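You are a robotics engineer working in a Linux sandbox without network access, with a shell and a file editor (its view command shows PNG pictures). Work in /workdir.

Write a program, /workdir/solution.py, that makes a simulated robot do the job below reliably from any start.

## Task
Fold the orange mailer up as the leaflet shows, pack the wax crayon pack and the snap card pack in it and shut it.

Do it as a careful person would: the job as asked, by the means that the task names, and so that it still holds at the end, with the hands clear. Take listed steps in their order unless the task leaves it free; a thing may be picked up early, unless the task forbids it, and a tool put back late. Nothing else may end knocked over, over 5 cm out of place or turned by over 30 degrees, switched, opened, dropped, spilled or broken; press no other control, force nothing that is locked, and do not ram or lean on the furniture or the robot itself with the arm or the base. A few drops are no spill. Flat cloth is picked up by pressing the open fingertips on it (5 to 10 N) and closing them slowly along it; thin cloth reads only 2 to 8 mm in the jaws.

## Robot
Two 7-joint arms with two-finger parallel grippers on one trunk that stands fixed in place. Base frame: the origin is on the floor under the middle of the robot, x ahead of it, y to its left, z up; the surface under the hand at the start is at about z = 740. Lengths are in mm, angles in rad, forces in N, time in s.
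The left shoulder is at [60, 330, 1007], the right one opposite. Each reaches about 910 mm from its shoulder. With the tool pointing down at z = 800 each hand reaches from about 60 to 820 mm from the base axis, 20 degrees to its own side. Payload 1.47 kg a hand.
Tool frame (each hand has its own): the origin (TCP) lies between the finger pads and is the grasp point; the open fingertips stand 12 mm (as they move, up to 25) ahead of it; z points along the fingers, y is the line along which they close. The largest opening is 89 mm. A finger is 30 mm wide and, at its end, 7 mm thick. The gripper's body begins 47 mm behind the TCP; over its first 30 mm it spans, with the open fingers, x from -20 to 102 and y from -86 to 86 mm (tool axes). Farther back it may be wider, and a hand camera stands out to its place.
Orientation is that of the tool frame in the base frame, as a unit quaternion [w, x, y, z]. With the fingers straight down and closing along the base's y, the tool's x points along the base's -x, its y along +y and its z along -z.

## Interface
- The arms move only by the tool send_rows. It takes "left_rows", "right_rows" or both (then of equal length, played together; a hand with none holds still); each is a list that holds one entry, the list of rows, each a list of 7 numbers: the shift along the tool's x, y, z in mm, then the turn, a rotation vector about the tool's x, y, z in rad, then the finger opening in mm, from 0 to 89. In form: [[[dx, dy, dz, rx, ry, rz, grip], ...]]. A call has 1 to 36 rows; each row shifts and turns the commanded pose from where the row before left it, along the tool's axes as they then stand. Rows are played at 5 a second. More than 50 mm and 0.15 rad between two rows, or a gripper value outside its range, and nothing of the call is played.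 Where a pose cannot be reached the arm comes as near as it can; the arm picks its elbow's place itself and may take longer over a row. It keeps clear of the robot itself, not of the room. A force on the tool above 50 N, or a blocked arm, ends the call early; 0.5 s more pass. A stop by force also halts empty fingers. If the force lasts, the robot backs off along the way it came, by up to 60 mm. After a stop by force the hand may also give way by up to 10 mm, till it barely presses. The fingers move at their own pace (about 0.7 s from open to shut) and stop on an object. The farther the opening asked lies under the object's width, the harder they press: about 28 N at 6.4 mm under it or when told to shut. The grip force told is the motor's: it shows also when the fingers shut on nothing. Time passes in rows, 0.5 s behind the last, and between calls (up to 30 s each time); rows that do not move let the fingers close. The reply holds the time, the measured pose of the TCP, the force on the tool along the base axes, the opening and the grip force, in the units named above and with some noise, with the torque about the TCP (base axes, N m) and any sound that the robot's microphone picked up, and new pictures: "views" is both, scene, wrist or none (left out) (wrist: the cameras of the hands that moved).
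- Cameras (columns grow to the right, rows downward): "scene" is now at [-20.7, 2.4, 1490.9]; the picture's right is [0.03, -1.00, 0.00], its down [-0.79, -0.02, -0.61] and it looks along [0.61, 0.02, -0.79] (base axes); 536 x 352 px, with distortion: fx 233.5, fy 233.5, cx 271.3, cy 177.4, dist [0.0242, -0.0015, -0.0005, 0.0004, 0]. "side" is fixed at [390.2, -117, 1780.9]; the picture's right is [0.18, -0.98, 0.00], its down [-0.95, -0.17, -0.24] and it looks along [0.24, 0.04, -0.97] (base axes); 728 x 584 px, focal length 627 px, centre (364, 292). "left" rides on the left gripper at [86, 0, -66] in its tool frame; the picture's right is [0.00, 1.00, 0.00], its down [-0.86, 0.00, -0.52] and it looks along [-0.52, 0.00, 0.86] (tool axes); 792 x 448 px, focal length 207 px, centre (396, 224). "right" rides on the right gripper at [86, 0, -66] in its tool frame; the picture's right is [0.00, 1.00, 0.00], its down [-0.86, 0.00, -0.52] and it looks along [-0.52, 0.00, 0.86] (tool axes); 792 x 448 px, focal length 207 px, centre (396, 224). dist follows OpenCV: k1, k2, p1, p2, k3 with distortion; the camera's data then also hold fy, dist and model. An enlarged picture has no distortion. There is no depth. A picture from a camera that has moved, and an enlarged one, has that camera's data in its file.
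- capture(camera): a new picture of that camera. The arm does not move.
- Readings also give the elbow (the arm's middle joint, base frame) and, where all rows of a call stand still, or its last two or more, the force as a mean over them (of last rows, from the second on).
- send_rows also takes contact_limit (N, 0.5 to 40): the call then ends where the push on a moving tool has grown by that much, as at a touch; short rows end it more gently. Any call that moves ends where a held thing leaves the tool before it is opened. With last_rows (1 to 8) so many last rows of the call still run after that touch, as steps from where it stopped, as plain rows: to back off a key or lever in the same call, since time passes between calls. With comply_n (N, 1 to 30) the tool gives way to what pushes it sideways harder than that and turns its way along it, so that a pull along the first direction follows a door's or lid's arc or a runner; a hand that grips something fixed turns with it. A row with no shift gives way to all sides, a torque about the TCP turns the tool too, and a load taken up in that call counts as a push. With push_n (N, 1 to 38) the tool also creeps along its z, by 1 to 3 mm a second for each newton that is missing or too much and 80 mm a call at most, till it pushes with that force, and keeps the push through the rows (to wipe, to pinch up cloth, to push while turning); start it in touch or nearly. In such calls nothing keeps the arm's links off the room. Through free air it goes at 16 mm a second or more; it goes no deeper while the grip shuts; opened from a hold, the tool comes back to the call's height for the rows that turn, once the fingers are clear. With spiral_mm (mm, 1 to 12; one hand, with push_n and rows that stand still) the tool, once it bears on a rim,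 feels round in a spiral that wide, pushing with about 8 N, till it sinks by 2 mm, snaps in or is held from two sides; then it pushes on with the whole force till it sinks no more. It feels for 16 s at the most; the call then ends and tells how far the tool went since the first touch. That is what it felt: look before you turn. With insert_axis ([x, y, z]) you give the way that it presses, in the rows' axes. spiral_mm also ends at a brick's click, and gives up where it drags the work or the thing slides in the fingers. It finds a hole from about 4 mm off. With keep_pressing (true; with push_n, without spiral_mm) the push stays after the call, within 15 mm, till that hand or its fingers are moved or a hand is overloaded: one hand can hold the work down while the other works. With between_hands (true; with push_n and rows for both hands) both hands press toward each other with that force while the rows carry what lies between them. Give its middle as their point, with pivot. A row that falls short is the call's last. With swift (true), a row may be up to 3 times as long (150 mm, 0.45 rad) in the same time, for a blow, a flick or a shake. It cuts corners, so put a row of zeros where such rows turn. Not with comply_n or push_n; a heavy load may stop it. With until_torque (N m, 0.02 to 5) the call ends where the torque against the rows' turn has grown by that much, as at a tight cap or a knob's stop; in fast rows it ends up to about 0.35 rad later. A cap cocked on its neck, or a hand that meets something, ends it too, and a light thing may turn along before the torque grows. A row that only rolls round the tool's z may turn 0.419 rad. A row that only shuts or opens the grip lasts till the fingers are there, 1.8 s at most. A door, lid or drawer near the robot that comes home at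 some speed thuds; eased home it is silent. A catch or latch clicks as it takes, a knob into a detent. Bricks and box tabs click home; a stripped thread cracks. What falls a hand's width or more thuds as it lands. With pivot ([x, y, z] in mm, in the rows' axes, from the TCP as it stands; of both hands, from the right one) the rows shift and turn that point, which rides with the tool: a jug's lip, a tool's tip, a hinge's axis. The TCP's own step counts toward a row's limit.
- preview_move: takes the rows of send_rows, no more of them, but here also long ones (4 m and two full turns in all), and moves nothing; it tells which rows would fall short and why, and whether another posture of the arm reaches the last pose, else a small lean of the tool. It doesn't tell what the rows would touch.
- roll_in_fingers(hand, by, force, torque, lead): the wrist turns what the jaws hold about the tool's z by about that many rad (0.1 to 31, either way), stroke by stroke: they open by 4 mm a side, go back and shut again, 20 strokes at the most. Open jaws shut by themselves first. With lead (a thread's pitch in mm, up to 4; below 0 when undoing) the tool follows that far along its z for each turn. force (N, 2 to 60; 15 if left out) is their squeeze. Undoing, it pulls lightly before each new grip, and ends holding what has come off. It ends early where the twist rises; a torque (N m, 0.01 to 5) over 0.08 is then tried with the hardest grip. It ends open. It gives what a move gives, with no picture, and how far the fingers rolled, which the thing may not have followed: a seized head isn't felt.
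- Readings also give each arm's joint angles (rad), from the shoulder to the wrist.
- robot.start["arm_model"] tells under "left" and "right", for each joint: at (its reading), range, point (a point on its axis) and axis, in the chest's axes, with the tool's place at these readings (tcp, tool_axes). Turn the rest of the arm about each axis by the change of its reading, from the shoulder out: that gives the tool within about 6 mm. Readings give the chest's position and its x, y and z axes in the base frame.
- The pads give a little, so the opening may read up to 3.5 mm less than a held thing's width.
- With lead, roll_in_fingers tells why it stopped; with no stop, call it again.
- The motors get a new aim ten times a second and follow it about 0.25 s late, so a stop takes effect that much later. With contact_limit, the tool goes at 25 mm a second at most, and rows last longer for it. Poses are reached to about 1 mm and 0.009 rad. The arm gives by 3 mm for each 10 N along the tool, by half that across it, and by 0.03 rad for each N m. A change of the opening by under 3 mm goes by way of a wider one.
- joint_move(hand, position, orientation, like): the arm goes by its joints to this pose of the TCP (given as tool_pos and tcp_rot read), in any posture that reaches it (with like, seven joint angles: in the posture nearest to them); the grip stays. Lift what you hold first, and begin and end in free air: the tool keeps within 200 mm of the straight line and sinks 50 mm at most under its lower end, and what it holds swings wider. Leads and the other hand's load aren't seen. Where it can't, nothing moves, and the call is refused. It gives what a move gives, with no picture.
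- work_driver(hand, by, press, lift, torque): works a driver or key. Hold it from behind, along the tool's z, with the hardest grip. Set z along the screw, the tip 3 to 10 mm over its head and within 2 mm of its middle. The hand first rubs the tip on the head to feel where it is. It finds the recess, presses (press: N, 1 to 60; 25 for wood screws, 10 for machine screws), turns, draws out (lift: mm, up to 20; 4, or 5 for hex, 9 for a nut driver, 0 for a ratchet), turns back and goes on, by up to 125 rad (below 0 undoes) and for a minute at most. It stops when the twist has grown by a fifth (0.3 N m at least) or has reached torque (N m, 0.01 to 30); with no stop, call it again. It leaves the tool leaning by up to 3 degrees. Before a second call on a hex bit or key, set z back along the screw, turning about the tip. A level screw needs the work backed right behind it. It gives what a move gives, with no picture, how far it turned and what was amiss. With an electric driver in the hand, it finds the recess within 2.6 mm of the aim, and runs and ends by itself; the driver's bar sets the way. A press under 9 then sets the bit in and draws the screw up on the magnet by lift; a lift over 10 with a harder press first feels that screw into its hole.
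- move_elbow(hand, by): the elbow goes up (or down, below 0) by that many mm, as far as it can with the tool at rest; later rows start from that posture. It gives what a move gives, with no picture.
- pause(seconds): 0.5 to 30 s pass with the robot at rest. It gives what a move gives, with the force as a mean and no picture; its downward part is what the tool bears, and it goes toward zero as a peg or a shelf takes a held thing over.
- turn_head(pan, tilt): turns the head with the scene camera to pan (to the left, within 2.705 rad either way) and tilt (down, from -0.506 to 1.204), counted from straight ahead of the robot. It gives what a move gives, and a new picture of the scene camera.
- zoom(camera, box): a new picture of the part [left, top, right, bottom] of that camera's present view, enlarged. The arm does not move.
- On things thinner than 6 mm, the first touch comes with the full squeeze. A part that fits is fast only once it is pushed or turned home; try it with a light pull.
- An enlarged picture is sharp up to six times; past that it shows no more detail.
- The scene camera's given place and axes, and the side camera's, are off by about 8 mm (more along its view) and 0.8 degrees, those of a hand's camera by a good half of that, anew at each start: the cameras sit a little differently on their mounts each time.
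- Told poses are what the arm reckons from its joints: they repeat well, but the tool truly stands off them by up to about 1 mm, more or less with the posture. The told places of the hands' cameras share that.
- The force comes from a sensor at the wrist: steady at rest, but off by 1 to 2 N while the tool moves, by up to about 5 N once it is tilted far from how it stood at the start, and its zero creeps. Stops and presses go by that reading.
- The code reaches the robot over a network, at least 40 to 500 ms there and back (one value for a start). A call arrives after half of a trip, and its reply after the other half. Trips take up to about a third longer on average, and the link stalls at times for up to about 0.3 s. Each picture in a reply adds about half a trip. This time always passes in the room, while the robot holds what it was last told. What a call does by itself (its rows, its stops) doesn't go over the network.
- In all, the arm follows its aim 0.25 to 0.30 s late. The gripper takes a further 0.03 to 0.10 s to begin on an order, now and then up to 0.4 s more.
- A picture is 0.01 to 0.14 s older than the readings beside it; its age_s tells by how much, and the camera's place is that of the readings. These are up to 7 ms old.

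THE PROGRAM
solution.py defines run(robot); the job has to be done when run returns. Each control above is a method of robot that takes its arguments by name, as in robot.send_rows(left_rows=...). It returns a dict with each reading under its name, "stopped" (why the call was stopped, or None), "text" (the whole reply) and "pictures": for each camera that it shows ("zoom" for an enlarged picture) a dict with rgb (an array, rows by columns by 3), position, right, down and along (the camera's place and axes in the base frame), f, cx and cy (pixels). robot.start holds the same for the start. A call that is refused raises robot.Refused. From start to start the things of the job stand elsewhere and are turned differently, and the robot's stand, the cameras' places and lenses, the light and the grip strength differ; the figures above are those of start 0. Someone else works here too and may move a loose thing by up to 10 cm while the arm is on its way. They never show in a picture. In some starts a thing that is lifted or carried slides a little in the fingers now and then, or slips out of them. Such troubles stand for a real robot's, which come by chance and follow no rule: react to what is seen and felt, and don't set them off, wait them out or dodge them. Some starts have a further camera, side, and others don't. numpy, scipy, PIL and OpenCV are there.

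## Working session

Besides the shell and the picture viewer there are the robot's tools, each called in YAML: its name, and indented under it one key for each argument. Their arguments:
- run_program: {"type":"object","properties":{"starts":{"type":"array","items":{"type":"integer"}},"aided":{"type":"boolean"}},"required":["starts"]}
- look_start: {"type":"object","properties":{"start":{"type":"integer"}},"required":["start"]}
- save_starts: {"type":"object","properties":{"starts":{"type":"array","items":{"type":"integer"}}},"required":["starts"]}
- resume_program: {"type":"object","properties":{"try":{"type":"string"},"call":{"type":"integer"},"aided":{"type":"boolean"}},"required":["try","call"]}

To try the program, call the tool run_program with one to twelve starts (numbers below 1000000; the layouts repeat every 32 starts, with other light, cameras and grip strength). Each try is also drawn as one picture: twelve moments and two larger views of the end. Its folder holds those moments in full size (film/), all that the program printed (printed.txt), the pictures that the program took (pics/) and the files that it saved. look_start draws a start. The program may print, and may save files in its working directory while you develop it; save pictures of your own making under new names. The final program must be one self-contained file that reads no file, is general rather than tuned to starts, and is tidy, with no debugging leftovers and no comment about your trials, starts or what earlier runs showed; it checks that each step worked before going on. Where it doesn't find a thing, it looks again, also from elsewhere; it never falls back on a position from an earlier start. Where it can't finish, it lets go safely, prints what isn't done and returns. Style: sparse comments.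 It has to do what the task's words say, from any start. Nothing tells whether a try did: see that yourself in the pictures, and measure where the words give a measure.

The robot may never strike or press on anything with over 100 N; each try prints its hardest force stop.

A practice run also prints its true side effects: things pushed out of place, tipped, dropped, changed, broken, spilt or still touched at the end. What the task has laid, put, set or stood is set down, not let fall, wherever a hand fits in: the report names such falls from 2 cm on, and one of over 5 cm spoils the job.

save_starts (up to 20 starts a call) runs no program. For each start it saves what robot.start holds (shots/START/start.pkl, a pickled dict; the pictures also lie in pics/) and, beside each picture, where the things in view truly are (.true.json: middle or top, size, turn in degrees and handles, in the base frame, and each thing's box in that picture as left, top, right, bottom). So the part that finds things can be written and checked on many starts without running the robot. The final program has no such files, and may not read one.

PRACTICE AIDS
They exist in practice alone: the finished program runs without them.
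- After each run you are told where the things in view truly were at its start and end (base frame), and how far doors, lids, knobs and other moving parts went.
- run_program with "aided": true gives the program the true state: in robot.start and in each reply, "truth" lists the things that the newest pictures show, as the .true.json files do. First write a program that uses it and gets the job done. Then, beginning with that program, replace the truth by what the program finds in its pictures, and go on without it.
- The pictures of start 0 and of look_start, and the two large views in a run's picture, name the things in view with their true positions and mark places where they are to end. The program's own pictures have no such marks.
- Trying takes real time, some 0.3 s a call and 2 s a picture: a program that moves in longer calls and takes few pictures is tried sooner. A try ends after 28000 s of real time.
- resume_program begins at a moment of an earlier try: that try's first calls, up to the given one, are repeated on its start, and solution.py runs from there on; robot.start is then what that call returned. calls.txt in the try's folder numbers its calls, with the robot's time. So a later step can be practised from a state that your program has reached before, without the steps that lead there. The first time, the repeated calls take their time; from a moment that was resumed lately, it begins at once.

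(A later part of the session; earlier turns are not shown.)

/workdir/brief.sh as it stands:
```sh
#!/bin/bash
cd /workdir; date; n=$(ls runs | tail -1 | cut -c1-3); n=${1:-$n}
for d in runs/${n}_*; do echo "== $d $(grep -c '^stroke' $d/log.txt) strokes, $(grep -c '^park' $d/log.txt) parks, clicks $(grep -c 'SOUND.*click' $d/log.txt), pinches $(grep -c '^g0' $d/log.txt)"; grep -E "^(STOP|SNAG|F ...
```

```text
truly, at the end (base frame, mm): orange mailer middle [485.0, 3.0, 741.0], turned -89.0 degrees; wax crayon pack middle [482.0, 3.0, 771.0], turned -88.0 degrees; orange mailer inside top [489.0, 3.0, 743.0], turned -89.0 degrees; snap card pack middle [481.0, 3.0, 752.0], turned -179.0 degrees; orange mailer left wall top middle [483.0, 93.0, 804.0], turned to 90.7 degrees (shut 90.0, open 0.0); orange mailer right wall top middle [486.0, -87.0, 804.0], turned to 91.4 degrees (shut 90.0, open 0.0); orange mailer left outer wall middle [483.0, 96.0, 773.0], turned to 89.6 degrees (shut 90.0, open 0.0); orange mailer left back ear middle [514.0, 94.0, 771.0], turned to 89.5 degrees (shut 90.0, open 0.0); orange mailer left lid wing middle [484.0, 85.0, 779.0], turned to 89.0 degrees (shut 90.0, open 0.0); orange mailer right outer wall middle [486.0, -91.0, 773.0], turned to 89.6 degrees (shut 90.0, open 0.0); orange mailer left inner wall middle [483.0, 89.0, 773.0], turned to 88.6 degrees (shut 90.0, open 0.0); orange mailer right back ear middle [517.0, -87.0, 771.0], turned to 89.5 degrees (shut 90.0, open 0.0); orange mailer right lid wing middle [487.0, -79.0, 779.0], turned to 89.0 degrees (shut 90.0, open 0.0); orange mailer right inner wall middle [486.0, -83.0, 773.0], turned to 88.0 degrees (shut 90.0, open 0.0); orange mailer left front ear middle [451.0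, 92.0, 772.0], turned to 89.5 degrees (shut 90.0, open 0.0); orange mailer lid middle [485.0, 3.0, 802.0], turned to 90.9 degrees (shut 90.0, open 0.0)
truly, parts that move: orange mailer right front ear turns from 90 (shut) to 0 (open) degrees: -0 at the start, -49.4 to 162.2 on the way, 89.5 at the end; orange mailer left front ear turns from 90 (shut) to 0 (open) degrees: -0 at the start, -49.4 to 159.6 on the way, 89.5 at the end; orange mailer left wall top turns from 90 (shut) to 0 (open) degrees: 0 at the start, 0 to 99.3 on the way, 90.7 at the end; orange mailer left inner wall turns from 90 (shut) to 0 (open) degrees: 0 at the start, 0 to 109.3 on the way, 88.6 at the end; orange mailer front wall turns from 90 (shut) to 0 (open) degrees: 0 at the start, 0 to 152.2 on the way, 89.1 at the end; orange mailer left outer wall turns from 90 (shut) to 0 (open) degrees: -0 at the start, -0.6 to 90.4 on the way, 89.6 at the end; orange mailer right outer wall turns from 90 (shut) to 0 (open) degrees: -0 at the start, -0 to 90.4 on the way, 89.6 at the end; orange mailer right wall top turns from 90 (shut) to 0 (open) degrees: 0 at the start, 0 to 99.3 on the way, 91.4 at the end
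The mailer is folded, packed and shut.

start 31: the program ran to its end; ended at 567 s after 347 calls; force stops 0; side effects: none; picture: runs/053_start31/film.png
truly, at the start (base frame, mm): orange mailer middle [604.0, 84.0, 741.0], turned -30.0 degrees; wax crayon pack middle [539.0, 412.0, 749.0], turned -1.0 degrees; orange mailer inside top [606.0, 87.0, 743.0], turned -30.0 degrees; snap card pack middle [514.0, -201.0, 749.0], turned 160.0 degrees; orange mailer left inner wall middle [437.0, 182.0, 741.0], turned to 0.0 degrees (shut 90.0, open 0.0); orange mailer left wall top middle [466.0, 165.0, 741.0], turned to 0.0 degrees (shut 90.0, open 0.0); orange mailer front wall middle [560.0, 8.0, 741.0], turned to 0.0 degrees (shut 90.0, open 0.0); orange mailer left outer wall middle [497.0, 147.0, 741.0], turned to -0.0 degrees (shut 90.0, open 0.0); orange mailer left front ear middle [461.0, 67.0, 741.0], turned to -0.0 degrees (shut 90.0, open 0.0); orange mailer left back ear middle [549.0, 217.0, 741.0], turned to 0.0 degrees (shut 90.0, open 0.0); orange mailer right front ear middle [660.0, -49.0, 741.0], turned to -0.0 degrees (shut 90.0, open 0.0); orange mailer left lid wing middle [602.0, 288.0, 741.0], turned to 0.0 degrees (shut 90.0, open 0.0); orange mailer back wall middle [649.0, 160.0, 741.0], turned to -0.0 degrees (shut 90.0, open 0.0); orange mailer right outer wall middle [712.0, 21.0, 741.0], turned to -0.0 degrees (shut 90.0, open 0.0); orange mailer right wall top middle [742.0, 3.0, 741.0], turned to 0.0 degrees (shut 90.0, open 0.0); orange mailer lid middle [693.0, 235.0, 741.0], turned to -0.0 degrees (shut 90.0, open 0.0)
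truly, at the end (base frame, mm): orange mailer middle [485.0, 0.0, 741.0], turned -89.0 degrees; wax crayon pack middle [485.0, 0.0, 771.0], turned -89.0 degrees; orange mailer inside top [489.0, 0.0, 743.0], turned -89.0 degrees; snap card pack middle [487.0, -3.0, 752.0], turned -179.0 degrees; orange mailer right wall top middle [487.0, -90.0, 805.0], turned to 89.1 degrees (shut 90.0, open 0.0); orange mailer left wall top middle [483.0, 90.0, 804.0], turned to 92.2 degrees (shut 90.0, open 0.0); orange mailer right outer wall middle [487.0, -94.0, 773.0], turned to 89.6 degrees (shut 90.0, open 0.0); orange mailer left outer wall middle [483.0, 93.0, 773.0], turned to 89.6 degrees (shut 90.0, open 0.0); orange mailer left back ear middle [514.0, 91.0, 771.0], turned to 89.5 degrees (shut 90.0, open 0.0); orange mailer right back ear middle [518.0, -90.0, 771.0], turned to 89.5 degrees (shut 90.0, open 0.0); orange mailer right lid wing middle [488.0, -83.0, 779.0], turned to 89.0 degrees (shut 90.0, open 0.0); orange mailer left lid wing middle [484.0, 82.0, 779.0], turned to 89.0 degrees (shut 90.0, open 0.0); orange mailer right inner wall middle [487.0, -87.0, 774.0], turned to 90.3 degrees (shut 90.0, open 0.0); orange mailer left inner wall middle [483.0, 86.0, 773.0], turned to 87.2 degrees (shut 90.0, open 0.0); orange mailer right front ear middle [455.0, -91.0, 772.0], turned to 89.5 degrees (shut 90.0, open 0.0); orange mailer left front ear middle [451.0, 89.0, 772.0], turned to 89.5 degrees (shut 90.0, open 0.0)
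truly, parts that move: orange mailer left inner wall turns from 90 (shut) to 0 (open) degrees: 0 at the start, 0 to 109 on the way, 87.2 at the end; orange mailer left wall top turns from 90 (shut) to 0 (open) degrees: 0 at the start, 0 to 99.2 on the way, 92.2 at the end; orange mailer front wall turns from 90 (shut) to 0 (open) degrees: 0 at the start, 0 to 150.5 on the way, 89.1 at the end; orange mailer left outer wall turns from 90 (shut) to 0 (open) degrees: -0 at the start, -0.4 to 90.4 on the way, 89.6 at the end; orange mailer left front ear turns from 90 (shut) to 0 (open) degrees: -0 at the start, -42.7 to 160.5 on the way, 89.5 at the end; orange mailer left back ear turns from 90 (shut) to 0 (open) degrees: 0 at the start, -73.1 to 153.4 on the way, 89.5 at the end; orange mailer right front ear turns from 90 (shut) to 0 (open) degrees: -0 at the start, -42.7 to 157.6 on the way, 89.5 at the end; orange mailer left lid wing turns from 90 (shut) to 0 (open) degrees: 0 at the start, -0.3 to 91.2 on the way, 89 at the end
pack the wax crayon pack: stopped in row 7 (left hand): the held thing left the tool; the commanded pose is now the measured one
The mailer is folded, packed and shut.
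```

```bash
cd /workdir && ./brief.sh 053; echo; tail -45 runs/053_start18/log.txt | cut -c1-260
```

```text
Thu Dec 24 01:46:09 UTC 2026
== runs/053_start13 1 strokes, 1 parks, clicks 2, pinches 2
DONE
== runs/053_start17 1 strokes, 1 parks, clicks 2, pinches 2
JUMP 17 snap card pack [705.0, -241.0, 749.0] [728.0, -237.0, 749.0]
DONE
== runs/053_start18 1 strokes, 2 parks, clicks 2, pinches 3
STOP 210 stopped in row 4 (right hand): the force on the tool passed its limit at 50 N (the readings are from after the stop); the commanded pose is n
SNAG roll in the side walls stopped in row 4 (right hand): the force on the tool passed its limit at 50 N (the readings are from after the stop); the 
STOP 244 stopped in row 2 (right hand): the force on the tool passed its limit at 50 N (the readings are from after the stop); the commanded pose is n
SNAG roll in the side walls stopped in row 2 (right hand): the force on the tool passed its limit at 50 N (the readings are from after the stop); the 
STOP 277 stopped in row 2 (right hand): the force on the tool passed its limit at 50 N (the readings are from after the stop); the commanded pose is n
SNAG roll in the side walls stopped in row 2 (right hand): the force on the tool passed its limit at 50 N (the readings are from after the stop); the 
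FAILED failed to roll in the side walls
== runs/053_start19 2 strokes, 1 parks, clicks 2, pinches 2
SNAG pack the wax crayon pack the wax crayon pack isn't in the fingers
DONE
== runs/053_start22 1 strokes, 1 parks, clicks 2, pinches 2
DONE
== runs/053_start23 1 strokes, 2 parks, clicks 2, pinches 2
SNAG pack the wax crayon pack the wax crayon pack isn't in the fingers
DONE
== runs/053_start26 1 strokes, 1 parks, clicks 2, pinches 2
caught c38 L[13 -106 0] F[-1 -1 4] R[321 -234 0] F[1 -1 2] | 438,-151,741 y-53 t0 | 
DONE
== runs/053_start27 1 strokes, 1 parks, clicks 2, pinches 2
DONE
== runs/053_start28 1 strokes, 2 parks, clicks 2, pinches 2
DONE
== runs/053_start29 2 strokes, 1 parks, clicks 0, pinches 0
STOP 103 stopped in row 6 (left hand): the force on the tool passed its limit at 50 N (the readings are from after the stop); the commanded pose is no
SNAG fold up the back wall stopped in row 6 (left hand): the force on the tool passed its limit at 50 N (the readings are from after the stop); the co
SNAG fold up the back wall the mailer has been moved
SNAG fold up the back wall the mailer has been moved
FAILED failed to fold up the back wall
== runs/053_start30 1 strokes, 2 parks, clicks 2, pinches 2
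caught c52 L[-190 45 0] F[0 -3 3] R[119 -81 0] F[1 0 2] | 484,-14,742 y-68 t0 | 
DONE
== runs/053_start31 1 strokes, 1 parks, clicks 2, pinches 2
SNAG pack the wax crayon pack stopped in row 7 (left hand): the held thing left the tool; the commanded pose is now the measured one
DONE

open c203 L[125 -15 90] F[0 0 1] o47.5 | 317,0,741 y-90 t0 | LI=4 LO=82 LT=5
g30 c206 L[80 -15 15] F[1 0 3] o30.5 | 317,0,741 y-90 t0 | LI=57 LO=90 LT=99
g0 c207 L[91 -14 17] F[3 0 5] e3 o9.7 | 317,1,741 y-90 t0 | LI=108 LT=72
SOUND 208 heard: click, click
down c208 L[91 -14 16] F[8 -5 24] e8 o9.7 | 317,1,741 y-90 t0 | LI=101 LT=80
STOP 210 stopped in row 4 (right hand): the force on the tool passed its limit at 50 N (the readings are from after the stop); the commanded pose is now the measured one
SOUND 210 heard: click, click
SNAG roll in the side walls stopped in row 4 (right hand): the force on the tool passed its limit at 50 N (the readings are from after the stop); the commanded pose is now the measured one
 look [320.1 1.7 -89.6] 0.000 err [-0.9 0.7 0.4] 
MARK roll in the side walls call 219 t=374 321,1,741 y-90 t0 | BW=87 FW=87 LI=94 LT=86 LW=1 lid=-52
 glance [0.3 0.6 0. ] 0.000
hold c226 R[35 1 7] F[1 -1 19] e9 | 321,2,741 y-90 t0 | 
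nudged c229 L[55 215 100] F[-1 -1 0] | 321,2,741 y-90 t0 | BW=91 lid=-44
open c231 L[125 -15 89] F[0 -1 0] o47.5 | 321,2,741 y-90 t0 | 
g30 c234 L[80 -15 15] F[0 0 1] o29.7 | 321,2,741 y-90 t0 | 
g0 c235 L[91 -15 14] F[-3 1 0] o9.7 | 321,2,741 y-90 t0 | 
down c236 L[91 -15 14] F[6 -7 22] e6 o9.7 | 321,2,741 y-90 t0 | 
down c237 L[91 -15 14] F[7 -7 30] e9 o9.7 | 321,2,741 y-90 t0 | 
down c238 L[90 -14 12] F[4 -6 29] e11 o9.7 | 321,2,741 y-90 t0 | 
down c239 L[91 -14 9] F[4 -4 29] e12 o9.7 | 322,2,741 y-90 t0 | 
down c240 L[90 -13 7] F[4 -3 30] e12 o9.7 | 322,2,741 y-90 t0 | 
down c241 L[90 -13 6] F[2 -1 30] e13 o9.7 | 322,2,741 y-90 t0 | 
down c242 L[90 -13 4] F[2 -1 30] e13 o9.2 | 322,2,741 y-90 t0 | LT=88
STOP 244 stopped in row 2 (right hand): the force on the tool passed its limit at 50 N (the readings are from after the stop); the commanded pose is now the measured one
SNAG roll in the side walls stopped in row 2 (right hand): the force on the tool passed its limit at 50 N (the readings are from after the stop); the commanded pose is now the measured one
 look [320.5 4.6 -89.6] 0.000 err [0.5 -0.4 -0.6] 
MARK roll in the side walls call 252 t=433 320,5,741 y-89 t0 | 
 glance [-0.5 0. 0.1] 0.004
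hold c259 R[35 0 7] F[1 -2 20] e9 | 320,5,741 y-89 t0 | 
nudged c262 L[55 215 100] F[0 -1 1] | 320,5,741 y-89 t0 | 
open c264 L[126 -14 89] F[0 0 0] o48.1 | 320,5,741 y-89 t0 | 
g30 c267 L[80 -15 15] F[0 0 1] o30.0 | 320,5,741 y-89 t0 | 
g0 c268 L[91 -15 15] F[-2 0 3] o9.2 | 320,5,741 y-90 t0 | 
down c269 L[91 -15 15] F[4 -7 25] e7 o9.2 | 320,5,741 y-90 t0 | 
down c270 L[91 -14 14] F[6 -6 29] e10 o9.7 | 320,5,741 y-90 t0 | 
down c271 L[90 -14 11] F[5 -4 29] e10 o9.7 | 320,5,741 y-90 t0 | 
down c272 L[91 -14 9] F[3 -3 29] e11 o9.2 | 321,5,741 y-90 t0 | 
down c273 L[90 -13 7] F[2 -2 30] e12 o9.2 | 321,5,741 y-90 t0 | 
down c274 L[90 -13 5] F[2 -2 30] e12 o9.2 | 321,5,741 y-90 t0 | LI=91
down c275 L[90 -13 3] F[1 -1 30] e12 o9.2 | 321,5,741 y-90 t0 | 
STOP 277 stopped in row 2 (right hand): the force on the tool passed its limit at 50 N (the readings are from after the stop); the commanded pose is now the measured one
SNAG roll in the side walls stopped in row 2 (right hand): the force on the tool passed its limit at 50 N (the readings are from after the stop); the commanded pose is now the measured one
 look [318. 7.8 -89.3] 0.000 err [0. -0.2 -0.3] 
MARK roll in the side walls call 285 t=491 318,8,741 y-89 t0 | 
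FAILED failed to roll in the side walls
```

```bash
cd /workdir && tail -36 runs/053_start29/log.txt | cut -c1-260; tail -32 runs/053_start29/calls.txt | cut -c1-200
```

```text
MARK slide the mailer into place call 54 t=99 393,155,742 y-167 t0 | 
 glance [2.8 3.8 0.1] 0.000
hold c61 R[39 21 9] F[2 1 20] e13 | 393,157,741 y-167 t0 | 
lifted c62 L[-32 -133 12] F[0 0 0] | 393,156,741 y-167 t0 | FW=26
aim 156 reached 149 c65 L[-32 -23 24] F[-1 -8 13] e5 | 394,156,741 y-168 t0 | FW=147 LFE=-28 RFE=-28
aim 160 reached 152 c67 L[-32 -22 22] F[0 -8 13] e5 | 394,156,741 y-168 t0 | LFE=-38 RFE=-38
aim 160 reached 153 c69 L[-32 -22 22] F[0 -6 12] e5 | 394,156,741 y-167 t0 | FW=150 LFE=-42 RFE=-42
aim 160 reached 153 c71 L[-32 -22 22] F[0 -6 11] e4 | 394,156,741 y-167 t0 | 
aim 160 reached 153 c73 L[-32 -21 22] F[0 -5 11] e4 | 394,156,741 y-167 t0 | 
 look [390.1 154.7 -167.1] 0.000 err [-1.9 0.7 -0.1] 
MARK fold up the front wall call 79 t=147 392,154,742 y-167 t0 | FW=90 LFE=-23 RFE=-23
 glance [0.5 -0.8 -0.1] 0.000
pinch c85 L[-30 -57 37] F[0 0 0] o2.7 | 391,158,742 y-167 t0 | 
 look [402.6 2.9 -183.4] 0.000 err [-1.4 2.9 0.6] 
MARK slide the mailer into place call 92 t=163 404,0,742 y176 t0 | 
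 glance [0.9 -1.9 -0.4] 0.000
hold c100 L[17 -20 4] F[2 1 22] e15 o88.8 | 406,1,741 y176 t0 | FW=95
lifted c102 R[-20 165 28] F[-1 0 0] | 414,6,741 y-176 t0 | BW=24 FW=90 RW=25 lid=21
STOP 103 stopped in row 6 (left hand): the force on the tool passed its limit at 50 N (the readings are from after the stop); the commanded pose is now the measured one
SNAG fold up the back wall stopped in row 6 (left hand): the force on the tool passed its limit at 50 N (the readings are from after the stop); the commanded pose is now the measured one
 search 0.293
 look [422.2 65.5 -181.4] 0.000 err [-1.8 0.5 0.6] TF=-5(1) RBE=10(0) LBE=6(0)
MARK fold up the back wall call 111 t=202 424,65,741 y178 t0 | 
 glance [1.4 0.8 -0.3] 0.000
pinch c117 L[-30 -57 38] F[0 0 0] o2.7 | 425,69,742 y179 t0 | 
 look [402.2 0.7 -183.6] 0.000 err [-1.8 0.7 0.4] RBE=9(0) LBE=5(0)
MARK slide the mailer into place call 124 t=220 404,0,742 y176 t0 | BW=20 lid=18
 glance [1.6 -0.1 -0.5] 0.076
SNAG fold up the back wall the mailer has been moved
 look [402.4 0.8 -183.6] 0.000 err [-1.6 0.8 0.4] RBE=8(0) LBE=5(0)
MARK fold up the back wall call 137 t=241 404,0,742 y176 t0 | 
 glance [1.5 -0.2 -0.5] 0.075
SNAG fold up the back wall the mailer has been moved
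 look [402.2 1.3 -183.6] 0.000 err [-1.8 1.3 0.4] RBE=7(0)
MARK fold up the back wall call 150 t=263 404,0,742 y176 t0 | 
FAILED failed to fold up the back wall
119 215.3 s send_rows
120 216.6 s send_rows
121 218.7 s joint_move
122 219.6 s joint_move
123 219.8 s capture
124 220.2 s capture
125 221.9 s send_rows
126 223.8 s joint_move
127 227.7 s joint_move
128 228.8 s send_rows
129 229.0 s capture
130 231.1 s send_rows
131 232.0 s send_rows
132 233.6 s send_rows
133 234.5 s send_rows
134 238.4 s joint_move
135 240.9 s joint_move
136 241.2 s capture
137 241.5 s capture
138 243.6 s send_rows
139 245.5 s joint_move
140 249.4 s joint_move
141 250.5 s send_rows
142 250.7 s capture
143 252.8 s send_rows
144 253.7 s send_rows
145 255.3 s send_rows
146 256.2 s send_rows
147 260.1 s joint_move
148 262.6 s joint_move
149 262.9 s capture
150 263.2 s capture
```

```bash
cd /workdir && for d in runs/049_* runs/053_*; do e=$(grep -m1 '^edge' $d/log.txt); echo "$d $e"; grep -B2 -E '^lifted.*\[-2[0-9] 16' $d/log.txt | grep -E "^(hold|lifted)" | cut -c1-150; done
```

```text
runs/049_start10 edge 359.0
hold c88 L[18 -25 3] F[3 -3 22] e14 o89.7 | 451,0,741 y176 t0 | 
lifted c90 R[-20 165 28] F[0 1 1] | 451,0,741 y176 t0 | BW=37
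runs/049_start11 edge 361.0
hold c136 R[-19 -25 2] F[-3 -3 24] e13 o89.3 | 452,0,741 y4 t0 | 
lifted c138 L[-21 164 28] F[1 0 0] | 452,0,741 y4 t0 | BW=38
runs/049_start2 edge 360.0
hold c137 R[-18 -25 3] F[-3 -3 24] e14 o89.3 | 450,-1,741 y4 t0 | 
lifted c139 L[-21 165 28] F[0 1 0] | 451,-1,741 y4 t0 | BW=38
runs/049_start5 edge 410.0
hold c121 L[19 -24 3] F[4 -2 23] e14 o89.1 | 501,0,741 y176 t0 | 
lifted c123 R[-21 165 28] F[1 -1 0] | 501,0,741 y176 t0 | BW=38
runs/049_start6 edge 313.0
hold c133 L[19 -24 2] F[3 -2 24] e13 o89.1 | 402,-1,741 y176 t0 | 
lifted c135 R[-20 165 28] F[0 0 -1] | 402,-1,741 y176 t0 | BW=38
runs/049_start7 edge 411.0
hold c110 R[-19 -24 2] F[-4 -3 24] e14 o89.6 | 501,1,741 y4 t0 | 
lifted c112 L[-20 166 28] F[0 -2 -1] | 501,1,741 y4 t0 | BW=38
runs/049_start8 edge 411.0
hold c120 R[-19 -24 3] F[-3 -2 22] e13 o89.2 | 501,1,741 y4 t0 | 
lifted c122 L[-20 164 28] F[0 1 0] | 502,1,741 y4 t0 | BW=38
runs/049_start9 edge 360.0
hold c104 L[19 -24 3] F[4 -3 24] e14 o89.2 | 452,0,741 y176 t0 | 
lifted c106 R[-20 165 28] F[1 0 0] | 452,0,741 y176 t0 | BW=38
runs/053_start13 edge 410.0
runs/053_start17 edge 410.0
hold c91 L[19 -25 2] F[3 -2 23] e14 o89.1 | 500,0,741 y176 t0 | 
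lifted c93 R[-21 166 27] F[0 0 0] | 500,0,741 y176 t0 | BW=38
runs/053_start18 edge 311.0
hold c103 L[19 -24 2] F[2 -1 21] e12 o89.1 | 403,0,741 y176 t0 | 
lifted c105 R[-21 165 28] F[0 0 0] | 403,0,741 y176 t0 | BW=38
runs/053_start19 edge 359.0
hold c100 L[19 -24 3] F[2 -1 21] e13 o89.2 | 450,0,741 y176 t0 | 
lifted c102 R[-20 165 27] F[1 -1 1] | 450,0,741 y176 t0 | BW=38
runs/053_start22 edge 358.0
hold c87 R[-19 -24 2] F[-3 -3 22] e13 o89.5 | 451,1,741 y4 t0 | 
lifted c89 L[-21 166 28] F[0 -1 0] | 451,1,741 y4 t0 | BW=38
runs/053_start23 edge 362.5
hold c103 L[19 -24 3] F[3 -2 22] e13 o89.6 | 452,1,741 y176 t0 | 
lifted c105 R[-21 165 28] F[0 0 1] | 452,1,741 y176 t0 | BW=37
runs/053_start26 edge 310.0
hold c90 R[-19 -25 2] F[-3 -4 24] e13 o89.6 | 399,0,741 y4 t0 | 
lifted c91 L[-20 165 27] F[0 0 1] | 400,0,741 y4 t0 | BW=38
runs/053_start27 edge 412.0
hold c87 R[-18 -25 3] F[-4 -3 24] e15 o89.6 | 502,-2,741 y3 t0 | 
lifted c89 L[-20 165 28] F[1 0 0] | 503,-2,741 y4 t0 | BW=38
runs/053_start28 edge 308.0
hold c103 L[19 -24 3] F[3 -2 23] e12 o89.2 | 400,-1,741 y176 t0 | 
lifted c104 R[-20 165 27] F[0 1 0] | 400,-1,741 y176 t0 | BW=38
runs/053_start29 edge 313.0
hold c100 L[17 -20 4] F[2 1 22] e15 o88.8 | 406,1,741 y176 t0 | FW=95
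lifted c102 R[-20 165 28] F[-1 0 0] | 414,6,741 y-176 t0 | BW=24 FW=90 RW=25 lid=21
runs/053_start30 edge 362.0
hold c104 R[-19 -25 2] F[-4 -3 24] e14 o89.2 | 451,0,741 y4 t0 | 
lifted c106 L[-21 165 27] F[0 0 0] | 451,1,741 y4 t0 | BW=38
runs/053_start31 edge 362.0
hold c87 R[-19 -24 2] F[-3 -2 22] e13 o89.1 | 452,0,741 y4 t0 | 
lifted c89 L[-20 165 28] F[-1 0 0] | 452,0,741 y4 t0 | BW=38
```

View /workdir/runs/053_start29/film.png

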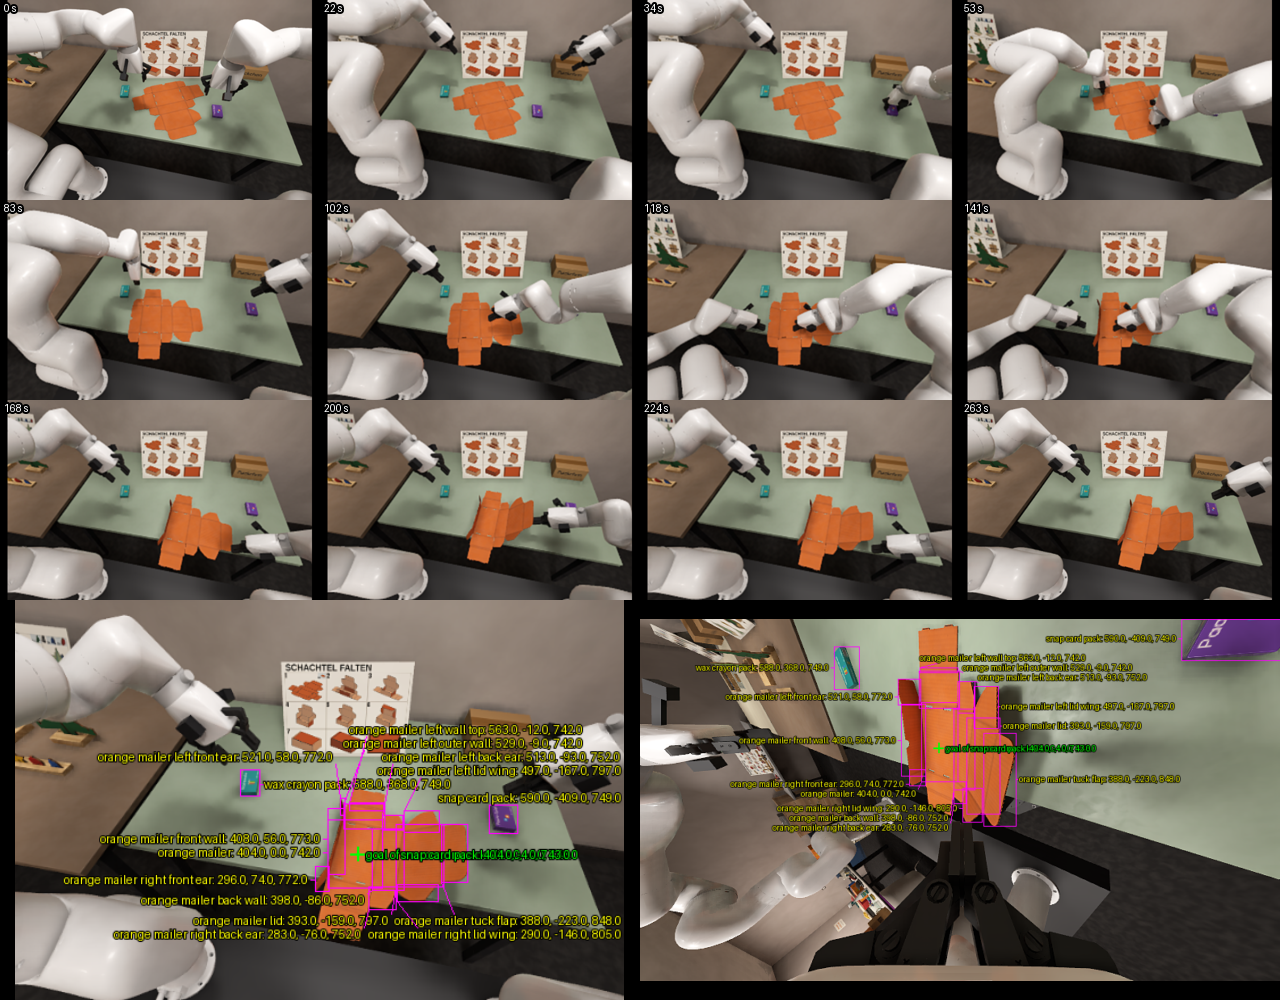

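```bash
cd /workdir && for d in runs/049_* runs/053_*; do echo "$d $(grep -E '^MARK fold up the front wall' $d/log.txt | tail -1 | grep -o 'FW=.*') | $(grep -A3 -E '^pinch c[0-9]+ [LR]\[-?3[01] -5[678] 3[78]\]' $d/log.txt | head -4 | tr '\n' ' ' | sed 's/MARK slide the mailer into place//' | cut -c1-230)"; done; sed -n 86,104p runs/053_start29/calls.txt | tr '\n' ';'; ls runs/053_start29/pics | head -60 | tr '\n' ' '
```

```text
runs/049_start10 FW=91 LFE=-27 RFE=-27 | pinch c73 L[-30 -58 38] F[0 0 0] o2.7 | 438,40,742 y-167 t0 |   look [448.3 -1.1 -183.8] 0.000 err [-2.7 -1.1 0.2]   call 80 t=135 451,0,742 y176 t0 |   glance [0.4 0.1 -0.3] 0.000 
runs/049_start11 FW=91 LFE=-26 RFE=-26 | pinch c121 R[-30 -58 38] F[0 0 0] o2.9 | 439,-38,742 y-13 t0 |   look [451.3 -0.6 3.4] 0.000 err [0.3 0.4 -0.6]   call 128 t=248 451,-1,742 y4 t0 |   glance [0.4 -0.6 0. ] 0.000 
runs/049_start2 FW=90 LFE=-24 RFE=-24 | pinch c164 R[-30 -57 38] F[0 0 0] o2.9 | 452,-4,742 y4 t0 |   look [454.4 -2.6 -90. ] 0.000 err [-0.6 -0.6 -0. ]   call 171 t=270 455,-2,741 y-90 t0 | BW=84  glance [-0.4 -0.5 0.1] 0.000 
runs/049_start5 FW=90 LFE=-25 RFE=-25 | pinch c106 L[-30 -57 38] F[0 0 0] o2.7 | 488,38,742 y-167 t0 |   look [498.7 0.3 -183.9] 0.000 err [-1.3 -0.7 0.1]   call 113 t=176 500,1,742 y176 t0 |   glance [-0.4 1.3 -0.1] 0.000 
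runs/049_start6 FW=91 LFE=-28 RFE=-28 | pinch c118 L[-30 -57 38] F[0 0 0] o2.7 | 393,155,742 y-167 t0 |   look [402.1 -0. -184.1] 0.000 err [1.1 -0. -0.1]   call 125 t=203 401,0,742 y176 t0 |   glance [-0.2 0.4 -0.1] 0.000 
runs/049_start7 FW=91 LFE=-26 RFE=-26 | pinch c95 R[-30 -57 38] F[-1 0 0] o2.9 | 488,-38,742 y-13 t0 |   look [500.5 0.2 3.8] 0.000 err [0.5 0.2 -0.2] LBE=5(0)  call 102 t=173 500,0,742 y4 t0 |   glance [-0.1 0.5 0.3] 0.000 
runs/049_start8 FW=90 LFE=-25 RFE=-25 | pinch c105 R[-30 -56 38] F[0 0 0] o2.8 | 489,-38,742 y-13 t0 |   look [500.3 -0.2 3.9] 0.000 err [0.3 -0.2 -0.1]   call 112 t=210 500,0,741 y4 t0 |   glance [0.6 0.5 0.1] 0.000 
runs/049_start9 FW=91 LFE=-26 RFE=-26 | pinch c89 L[-30 -57 38] F[0 0 0] o2.8 | 437,38,742 y-167 t0 |   look [449.1 -0.1 -184. ] 0.000 err [-1.9 -1.1 -0. ]   call 96 t=189 451,1,742 y176 t0 |   glance [0.6 0.1 -0.2] 0.000 
runs/053_start13 FW=90 LFE=-23 RFE=-23 | pinch c73 R[-30 -57 38] F[-1 0 0] o2.9 | 490,-41,742 y-13 t0 |   look [499. -1.4 3.7] 0.000 err [-2. -1.4 -0.3]   call 80 t=154 501,0,742 y4 t0 |   glance [2.3 1.8 0.2] 0.000 
runs/053_start17 FW=91 LFE=-26 RFE=-26 | pinch c76 L[-30 -57 38] F[0 0 0] o2.7 | 487,38,742 y-167 t0 |   look [499.2 -0.2 -183.7] 0.000 err [-0.8 -0.2 0.3]   call 83 t=146 500,0,742 y176 t0 |   glance [0.2 0. -0.1] 0.000 
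runs/053_start18 FW=90 LFE=-24 RFE=-24 | pinch c88 L[-30 -57 38] F[0 0 0] o3.2 | 393,161,742 y-166 t0 |   look [401.4 1. -183.7] 0.000 err [-0.6 1. 0.3]   call 95 t=143 402,0,742 y176 t0 |   glance [0.2 0.2 -0.1] 0.000 
runs/053_start19 FW=90 LFE=-21 RFE=-21 | pinch c127 L[-30 -58 38] F[0 0 0] o2.9 | 452,5,742 y176 t0 |   look [454. 3.7 -90.3] 0.000 err [-1. 0.7 -0.3]   call 134 t=215 455,3,741 y-90 t0 | BW=84  glance [0. 0.1 0. ] 0.000 
runs/053_start22 FW=90 LFE=-25 RFE=-25 | pinch c72 R[-31 -57 38] F[0 0 0] o3.0 | 440,-42,742 y-10 t0 |   look [447.5 -0.2 3.6] 0.000 err [-2.5 -0.2 -0.4]   call 79 t=151 450,0,742 y4 t0 |   glance [1.7 -0.6 0.2] 0.000 
runs/053_start23 FW=91 LFE=-27 RFE=-27 | pinch c88 L[-30 -57 38] F[0 0 1] o2.9 | 439,38,742 y-167 t0 |   look [452. 0.2 -183.8] 0.000 err [0. -0.8 0.2]   call 95 t=140 452,1,742 y176 t0 |   glance [1.3 1.5 -0.3] 0.015 
runs/053_start26 FW=91 LFE=-27 RFE=-27 | pinch c75 R[-30 -57 38] F[0 0 0] o2.8 | 394,-165,742 y-13 t0 |   look [398.2 -0.8 4. ] 0.000 err [-0.8 0.2 0. ]   call 82 t=150 399,-1,742 y4 t0 |   glance [2.2 0.7 0.1] 0.000 
runs/053_start27 FW=90 LFE=-26 RFE=-26 | pinch c72 R[-30 -58 38] F[0 0 0] o2.8 | 490,-42,742 y-13 t0 |   look [501.8 -1.8 3.5] 0.000 err [-0.2 0.2 0.5]   call 79 t=125 502,-2,742 y3 t0 |   glance [0.5 1.8 0.3] 0.000 
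runs/053_start28 FW=90 LFE=-26 RFE=-26 | pinch c88 L[-30 -57 37] F[0 0 0] o2.9 | 392,164,742 y-167 t0 |   look [397.1 -0.5 -184.1] 0.000 err [-2.9 -0.5 -0.1]   call 95 t=151 400,0,742 y176 t0 |   glance [0.6 0.4 -0.1] 0.000 
runs/053_start29 FW=90 LFE=-23 RFE=-23 | pinch c85 L[-30 -57 37] F[0 0 0] o2.7 | 391,158,742 y-167 t0 |   look [402.6 2.9 -183.4] 0.000 err [-1.4 2.9 0.6]   call 92 t=163 404,0,742 y176 t0 |   glance [0.9 -1.9 -0.4] 0.000 
runs/053_start30 FW=91 LFE=-26 RFE=-26 | pinch c89 R[-30 -57 38] F[0 0 0] o2.8 | 438,-37,742 y-13 t0 |   look [451.1 0.7 4. ] 0.000 err [1.1 0.7 0. ]   call 96 t=159 450,0,742 y4 t0 |   glance [0.6 -0.2 0.1] 0.000 
runs/053_start31 FW=90 LFE=-22 RFE=-22 | pinch c72 R[-30 -58 37] F[0 0 0] o2.7 | 439,-41,742 y-13 t0 |   look [450.7 -2.6 3.5] 0.000 err [-0.3 -1.6 -0.5]   call 79 t=123 451,-1,742 y4 t0 |   glance [-0.5 -0.8 0.1] 0.000 
86 157.5 s send_rows;87 158.9 s send_rows;88 160.2 s send_rows;89 162.2 s joint_move;90 163.3 s joint_move;91 163.5 s capture;92 163.8 s capture;93 165.8 s send_rows;94 167.7 s joint_move;95 171.6 s joint_move;96 172.8 s send_rows;97 173.1 s capture;98 176.5 s send_rows;99 177.5 s send_rows;100 178.5 s send_rows;101 187.0 s send_rows;102 187.9 s send_rows;103 189.8 s send_rows;104 191.6 s send_rows;000_left.json 000_left.png 000_right.json 000_right.png 000_scene.json 000_scene.png 000_side.json 000_side.png 002_left.json 002_left.png 003_right.json 003_right.png 005_left.json 005_left.png 006_right.json 006_right.png 012_left.json 012_left.png 013_right.json 013_right.png 018_right.json 018_right.png 020_right.json 020_right.png 032_left.json 032_left.png 033_right.json 033_right.png 039_left.json 039_left.png 040_right.json 040_right.png 050_left.json 050_left.png 051_right.json 051_right.png 056_left.json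 056_left.png 057_right.json 057_right.png 066_left.json 066_left.png 067_right.json 067_right.png 072_right.json 072_right.png 097_left.json 097_left.png 098_right.json 098_right.png 103_left.json 103_left.png 112_left.json 112_left.png 113_right.json 113_right.png 119_left.json 119_left.png 135_left.json 135_left.png 
```

View /workdir/runs/053_start29/pics/135_left.png

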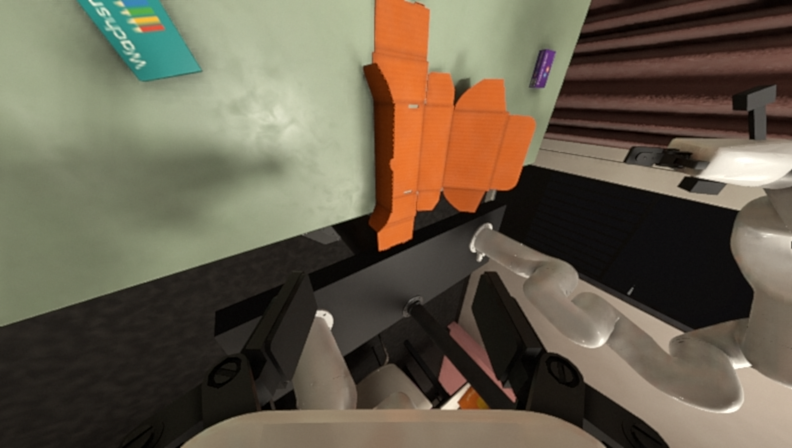

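```bash
cd /workdir && ls runs/053_start29/pics | grep png | tail -14 | tr '\n' ' '; echo; cat runs/053_start29/captures.txt | tail -12 | cut -c1-250; cat tmp/env.py; cat runs/049_*/log.txt runs/053_*/log.txt | grep '^ glance' | awk '{print $NF}' | sort -n | tail -15 | tr '\n' ' '
```

```text
112_left.png 113_right.png 119_left.png 135_left.png 136_right.png 140_left.png 149_left.png 150_right.png 156_left.png 164_left.png 165_right.png 170_left.png 178_left.png 179_right.png 
97 left {'RI': -0.0, 'RT': 0.1, 'RO': -0.1, 'RBE': 0.2, 'LW': 0.1, 'RFE': -23.1, 'TF': 0.0, 'RW': 0.0, 'lid': -0.0, 'LBE': 0.1, 'BW': 0.0, 'FW': 90.0, 'LI': -0.0, 'LT': -0.0, 'LO': 0.1, 'LFE': -23.1, 'pose': [404.0, 0.0, 742.0, 176.0]}
110 left {'RI': -0.1, 'RT': -0.0, 'RO': 0.2, 'RBE': 0.2, 'LW': 0.1, 'RFE': -23.0, 'TF': 1.0, 'RW': 25.0, 'lid': 20.0, 'LBE': 0.1, 'BW': 23.4, 'FW': 89.4, 'LI': -0.0, 'LT': -0.1, 'LO': 0.1, 'LFE': -23.0, 'pose': [424.0, 65.0, 741.0, 178.0]}
111 right {'RI': -0.1, 'RT': -0.0, 'RO': 0.2, 'RBE': 0.2, 'LW': 0.1, 'RFE': -23.0, 'TF': 1.0, 'RW': 25.0, 'lid': 20.0, 'LBE': 0.1, 'BW': 23.4, 'FW': 89.4, 'LI': -0.0, 'LT': -0.1, 'LO': 0.1, 'LFE': -23.0, 'pose': [424.0, 65.0, 741.0, 178.0]}
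115 left {'RI': -0.1, 'RT': -0.0, 'RO': 0.2, 'RBE': 0.2, 'LW': 0.1, 'RFE': -23.0, 'TF': 1.0, 'RW': 25.0, 'lid': 20.0, 'LBE': 0.1, 'BW': 23.4, 'FW': 89.4, 'LI': -0.0, 'LT': -0.1, 'LO': 0.1, 'LFE': -23.0, 'pose': [424.0, 65.0, 741.0, 178.0]}
123 left {'RI': -0.1, 'RT': -0.0, 'RO': 0.0, 'RBE': 0.2, 'LW': 0.1, 'RFE': -23.0, 'TF': 1.0, 'RW': 25.0, 'lid': 18.2, 'LBE': 0.1, 'BW': 19.8, 'FW': 90.0, 'LI': -0.0, 'LT': -0.1, 'LO': 0.1, 'LFE': -23.0, 'pose': [404.0, 0.0, 742.0, 176.0]}
124 right {'RI': -0.1, 'RT': -0.0, 'RO': 0.0, 'RBE': 0.2, 'LW': 0.1, 'RFE': -23.0, 'TF': 1.0, 'RW': 25.0, 'lid': 18.2, 'LBE': 0.1, 'BW': 19.8, 'FW': 90.0, 'LI': -0.0, 'LT': -0.1, 'LO': 0.1, 'LFE': -23.0, 'pose': [404.0, 0.0, 742.0, 176.0]}
129 left {'RI': -0.1, 'RT': -0.0, 'RO': 0.0, 'RBE': 0.2, 'LW': 0.1, 'RFE': -23.0, 'TF': 1.0, 'RW': 25.0, 'lid': 18.2, 'LBE': 0.1, 'BW': 19.8, 'FW': 90.0, 'LI': -0.0, 'LT': -0.1, 'LO': 0.1, 'LFE': -23.0, 'pose': [404.0, 0.0, 742.0, 176.0]}
136 left {'RI': -0.1, 'RT': -0.0, 'RO': 0.0, 'RBE': 0.2, 'LW': 0.1, 'RFE': -23.0, 'TF': 1.0, 'RW': 25.0, 'lid': 18.2, 'LBE': 0.1, 'BW': 19.8, 'FW': 90.0, 'LI': -0.0, 'LT': -0.1, 'LO': 0.1, 'LFE': -23.0, 'pose': [404.0, 0.0, 742.0, 176.0]}
137 right {'RI': -0.1, 'RT': -0.0, 'RO': 0.0, 'RBE': 0.2, 'LW': 0.1, 'RFE': -23.0, 'TF': 1.0, 'RW': 25.0, 'lid': 18.2, 'LBE': 0.1, 'BW': 19.8, 'FW': 90.0, 'LI': -0.0, 'LT': -0.1, 'LO': 0.1, 'LFE': -23.0, 'pose': [404.0, 0.0, 742.0, 176.0]}
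142 left {'RI': -0.1, 'RT': -0.0, 'RO': 0.0, 'RBE': 0.2, 'LW': 0.1, 'RFE': -23.0, 'TF': 1.0, 'RW': 25.0, 'lid': 18.2, 'LBE': 0.1, 'BW': 19.8, 'FW': 90.0, 'LI': -0.0, 'LT': -0.1, 'LO': 0.1, 'LFE': -23.0, 'pose': [404.0, 0.0, 742.0, 176.0]}
149 left {'RI': -0.1, 'RT': -0.0, 'RO': 0.0, 'RBE': 0.2, 'LW': 0.1, 'RFE': -23.0, 'TF': 1.0, 'RW': 25.0, 'lid': 18.2, 'LBE': 0.1, 'BW': 19.8, 'FW': 90.0, 'LI': -0.0, 'LT': -0.1, 'LO': 0.1, 'LFE': -23.0, 'pose': [404.0, 0.0, 742.0, 176.0]}
150 right {'RI': -0.1, 'RT': -0.0, 'RO': 0.0, 'RBE': 0.2, 'LW': 0.1, 'RFE': -23.0, 'TF': 1.0, 'RW': 25.0, 'lid': 18.2, 'LBE': 0.1, 'BW': 19.8, 'FW': 90.0, 'LI': -0.0, 'LT': -0.1, 'LO': 0.1, 'LFE': -23.0, 'pose': [404.0, 0.0, 742.0, 176.0]}
import sys,pickle,json,glob,time,os
sys.path.insert(0,'/workdir/dev')
os.chdir('/workdir/tmp')
for n in 'core devtools sight scene cage walls sides packs lid job'.split(): exec(compile(open(f'/workdir/dev/{n}.py').read(),n,'exec'))
os.chdir('/workdir'); _log=sys.stdout
from util import load, sheet
EDGE={**{s:360 for s in range(32)},**{s:310 for s in (3,4,6,12,18,26,28,29)},**{s:410 for s in (5,7,8,13,14,15,17,21,27)},24:510}
def shot_truth(s):
    T={}
    for f in glob.glob(f'/workdir/shots/{s}/pics/*.true.json'):
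        for t in json.load(open(f))['things']: T[t['name']]=t
    return T
def start(s): return pickle.load(open(f'/workdir/shots/{s}/start.pkl','rb'))
def overlay(view,parts,mask=None):
    im=np.uint8(view.rgb[...,::-1]*255).copy()
    if mask is not None: cv2.drawContours(im,cv2.findContours(mask,cv2.RETR_LIST,cv2.CHAIN_APPROX_NONE)[0],-1,(255,0,0),1)
    for p in view.project(np.vstack(parts)):
        if view.inside(p): cv2.circle(im,tuple(np.int32(np.round(p*8))),8,(0,255,255),-1,cv2.LINE_AA,3)
    return im
class Fake:
    Refused=KeyError
    def __init__(self,s): self.start=start(s)
0.004 0.005 0.006 0.006 0.007 0.009 0.010 0.011 0.011 0.011 0.014 0.015 0.016 0.075 0.076 
```

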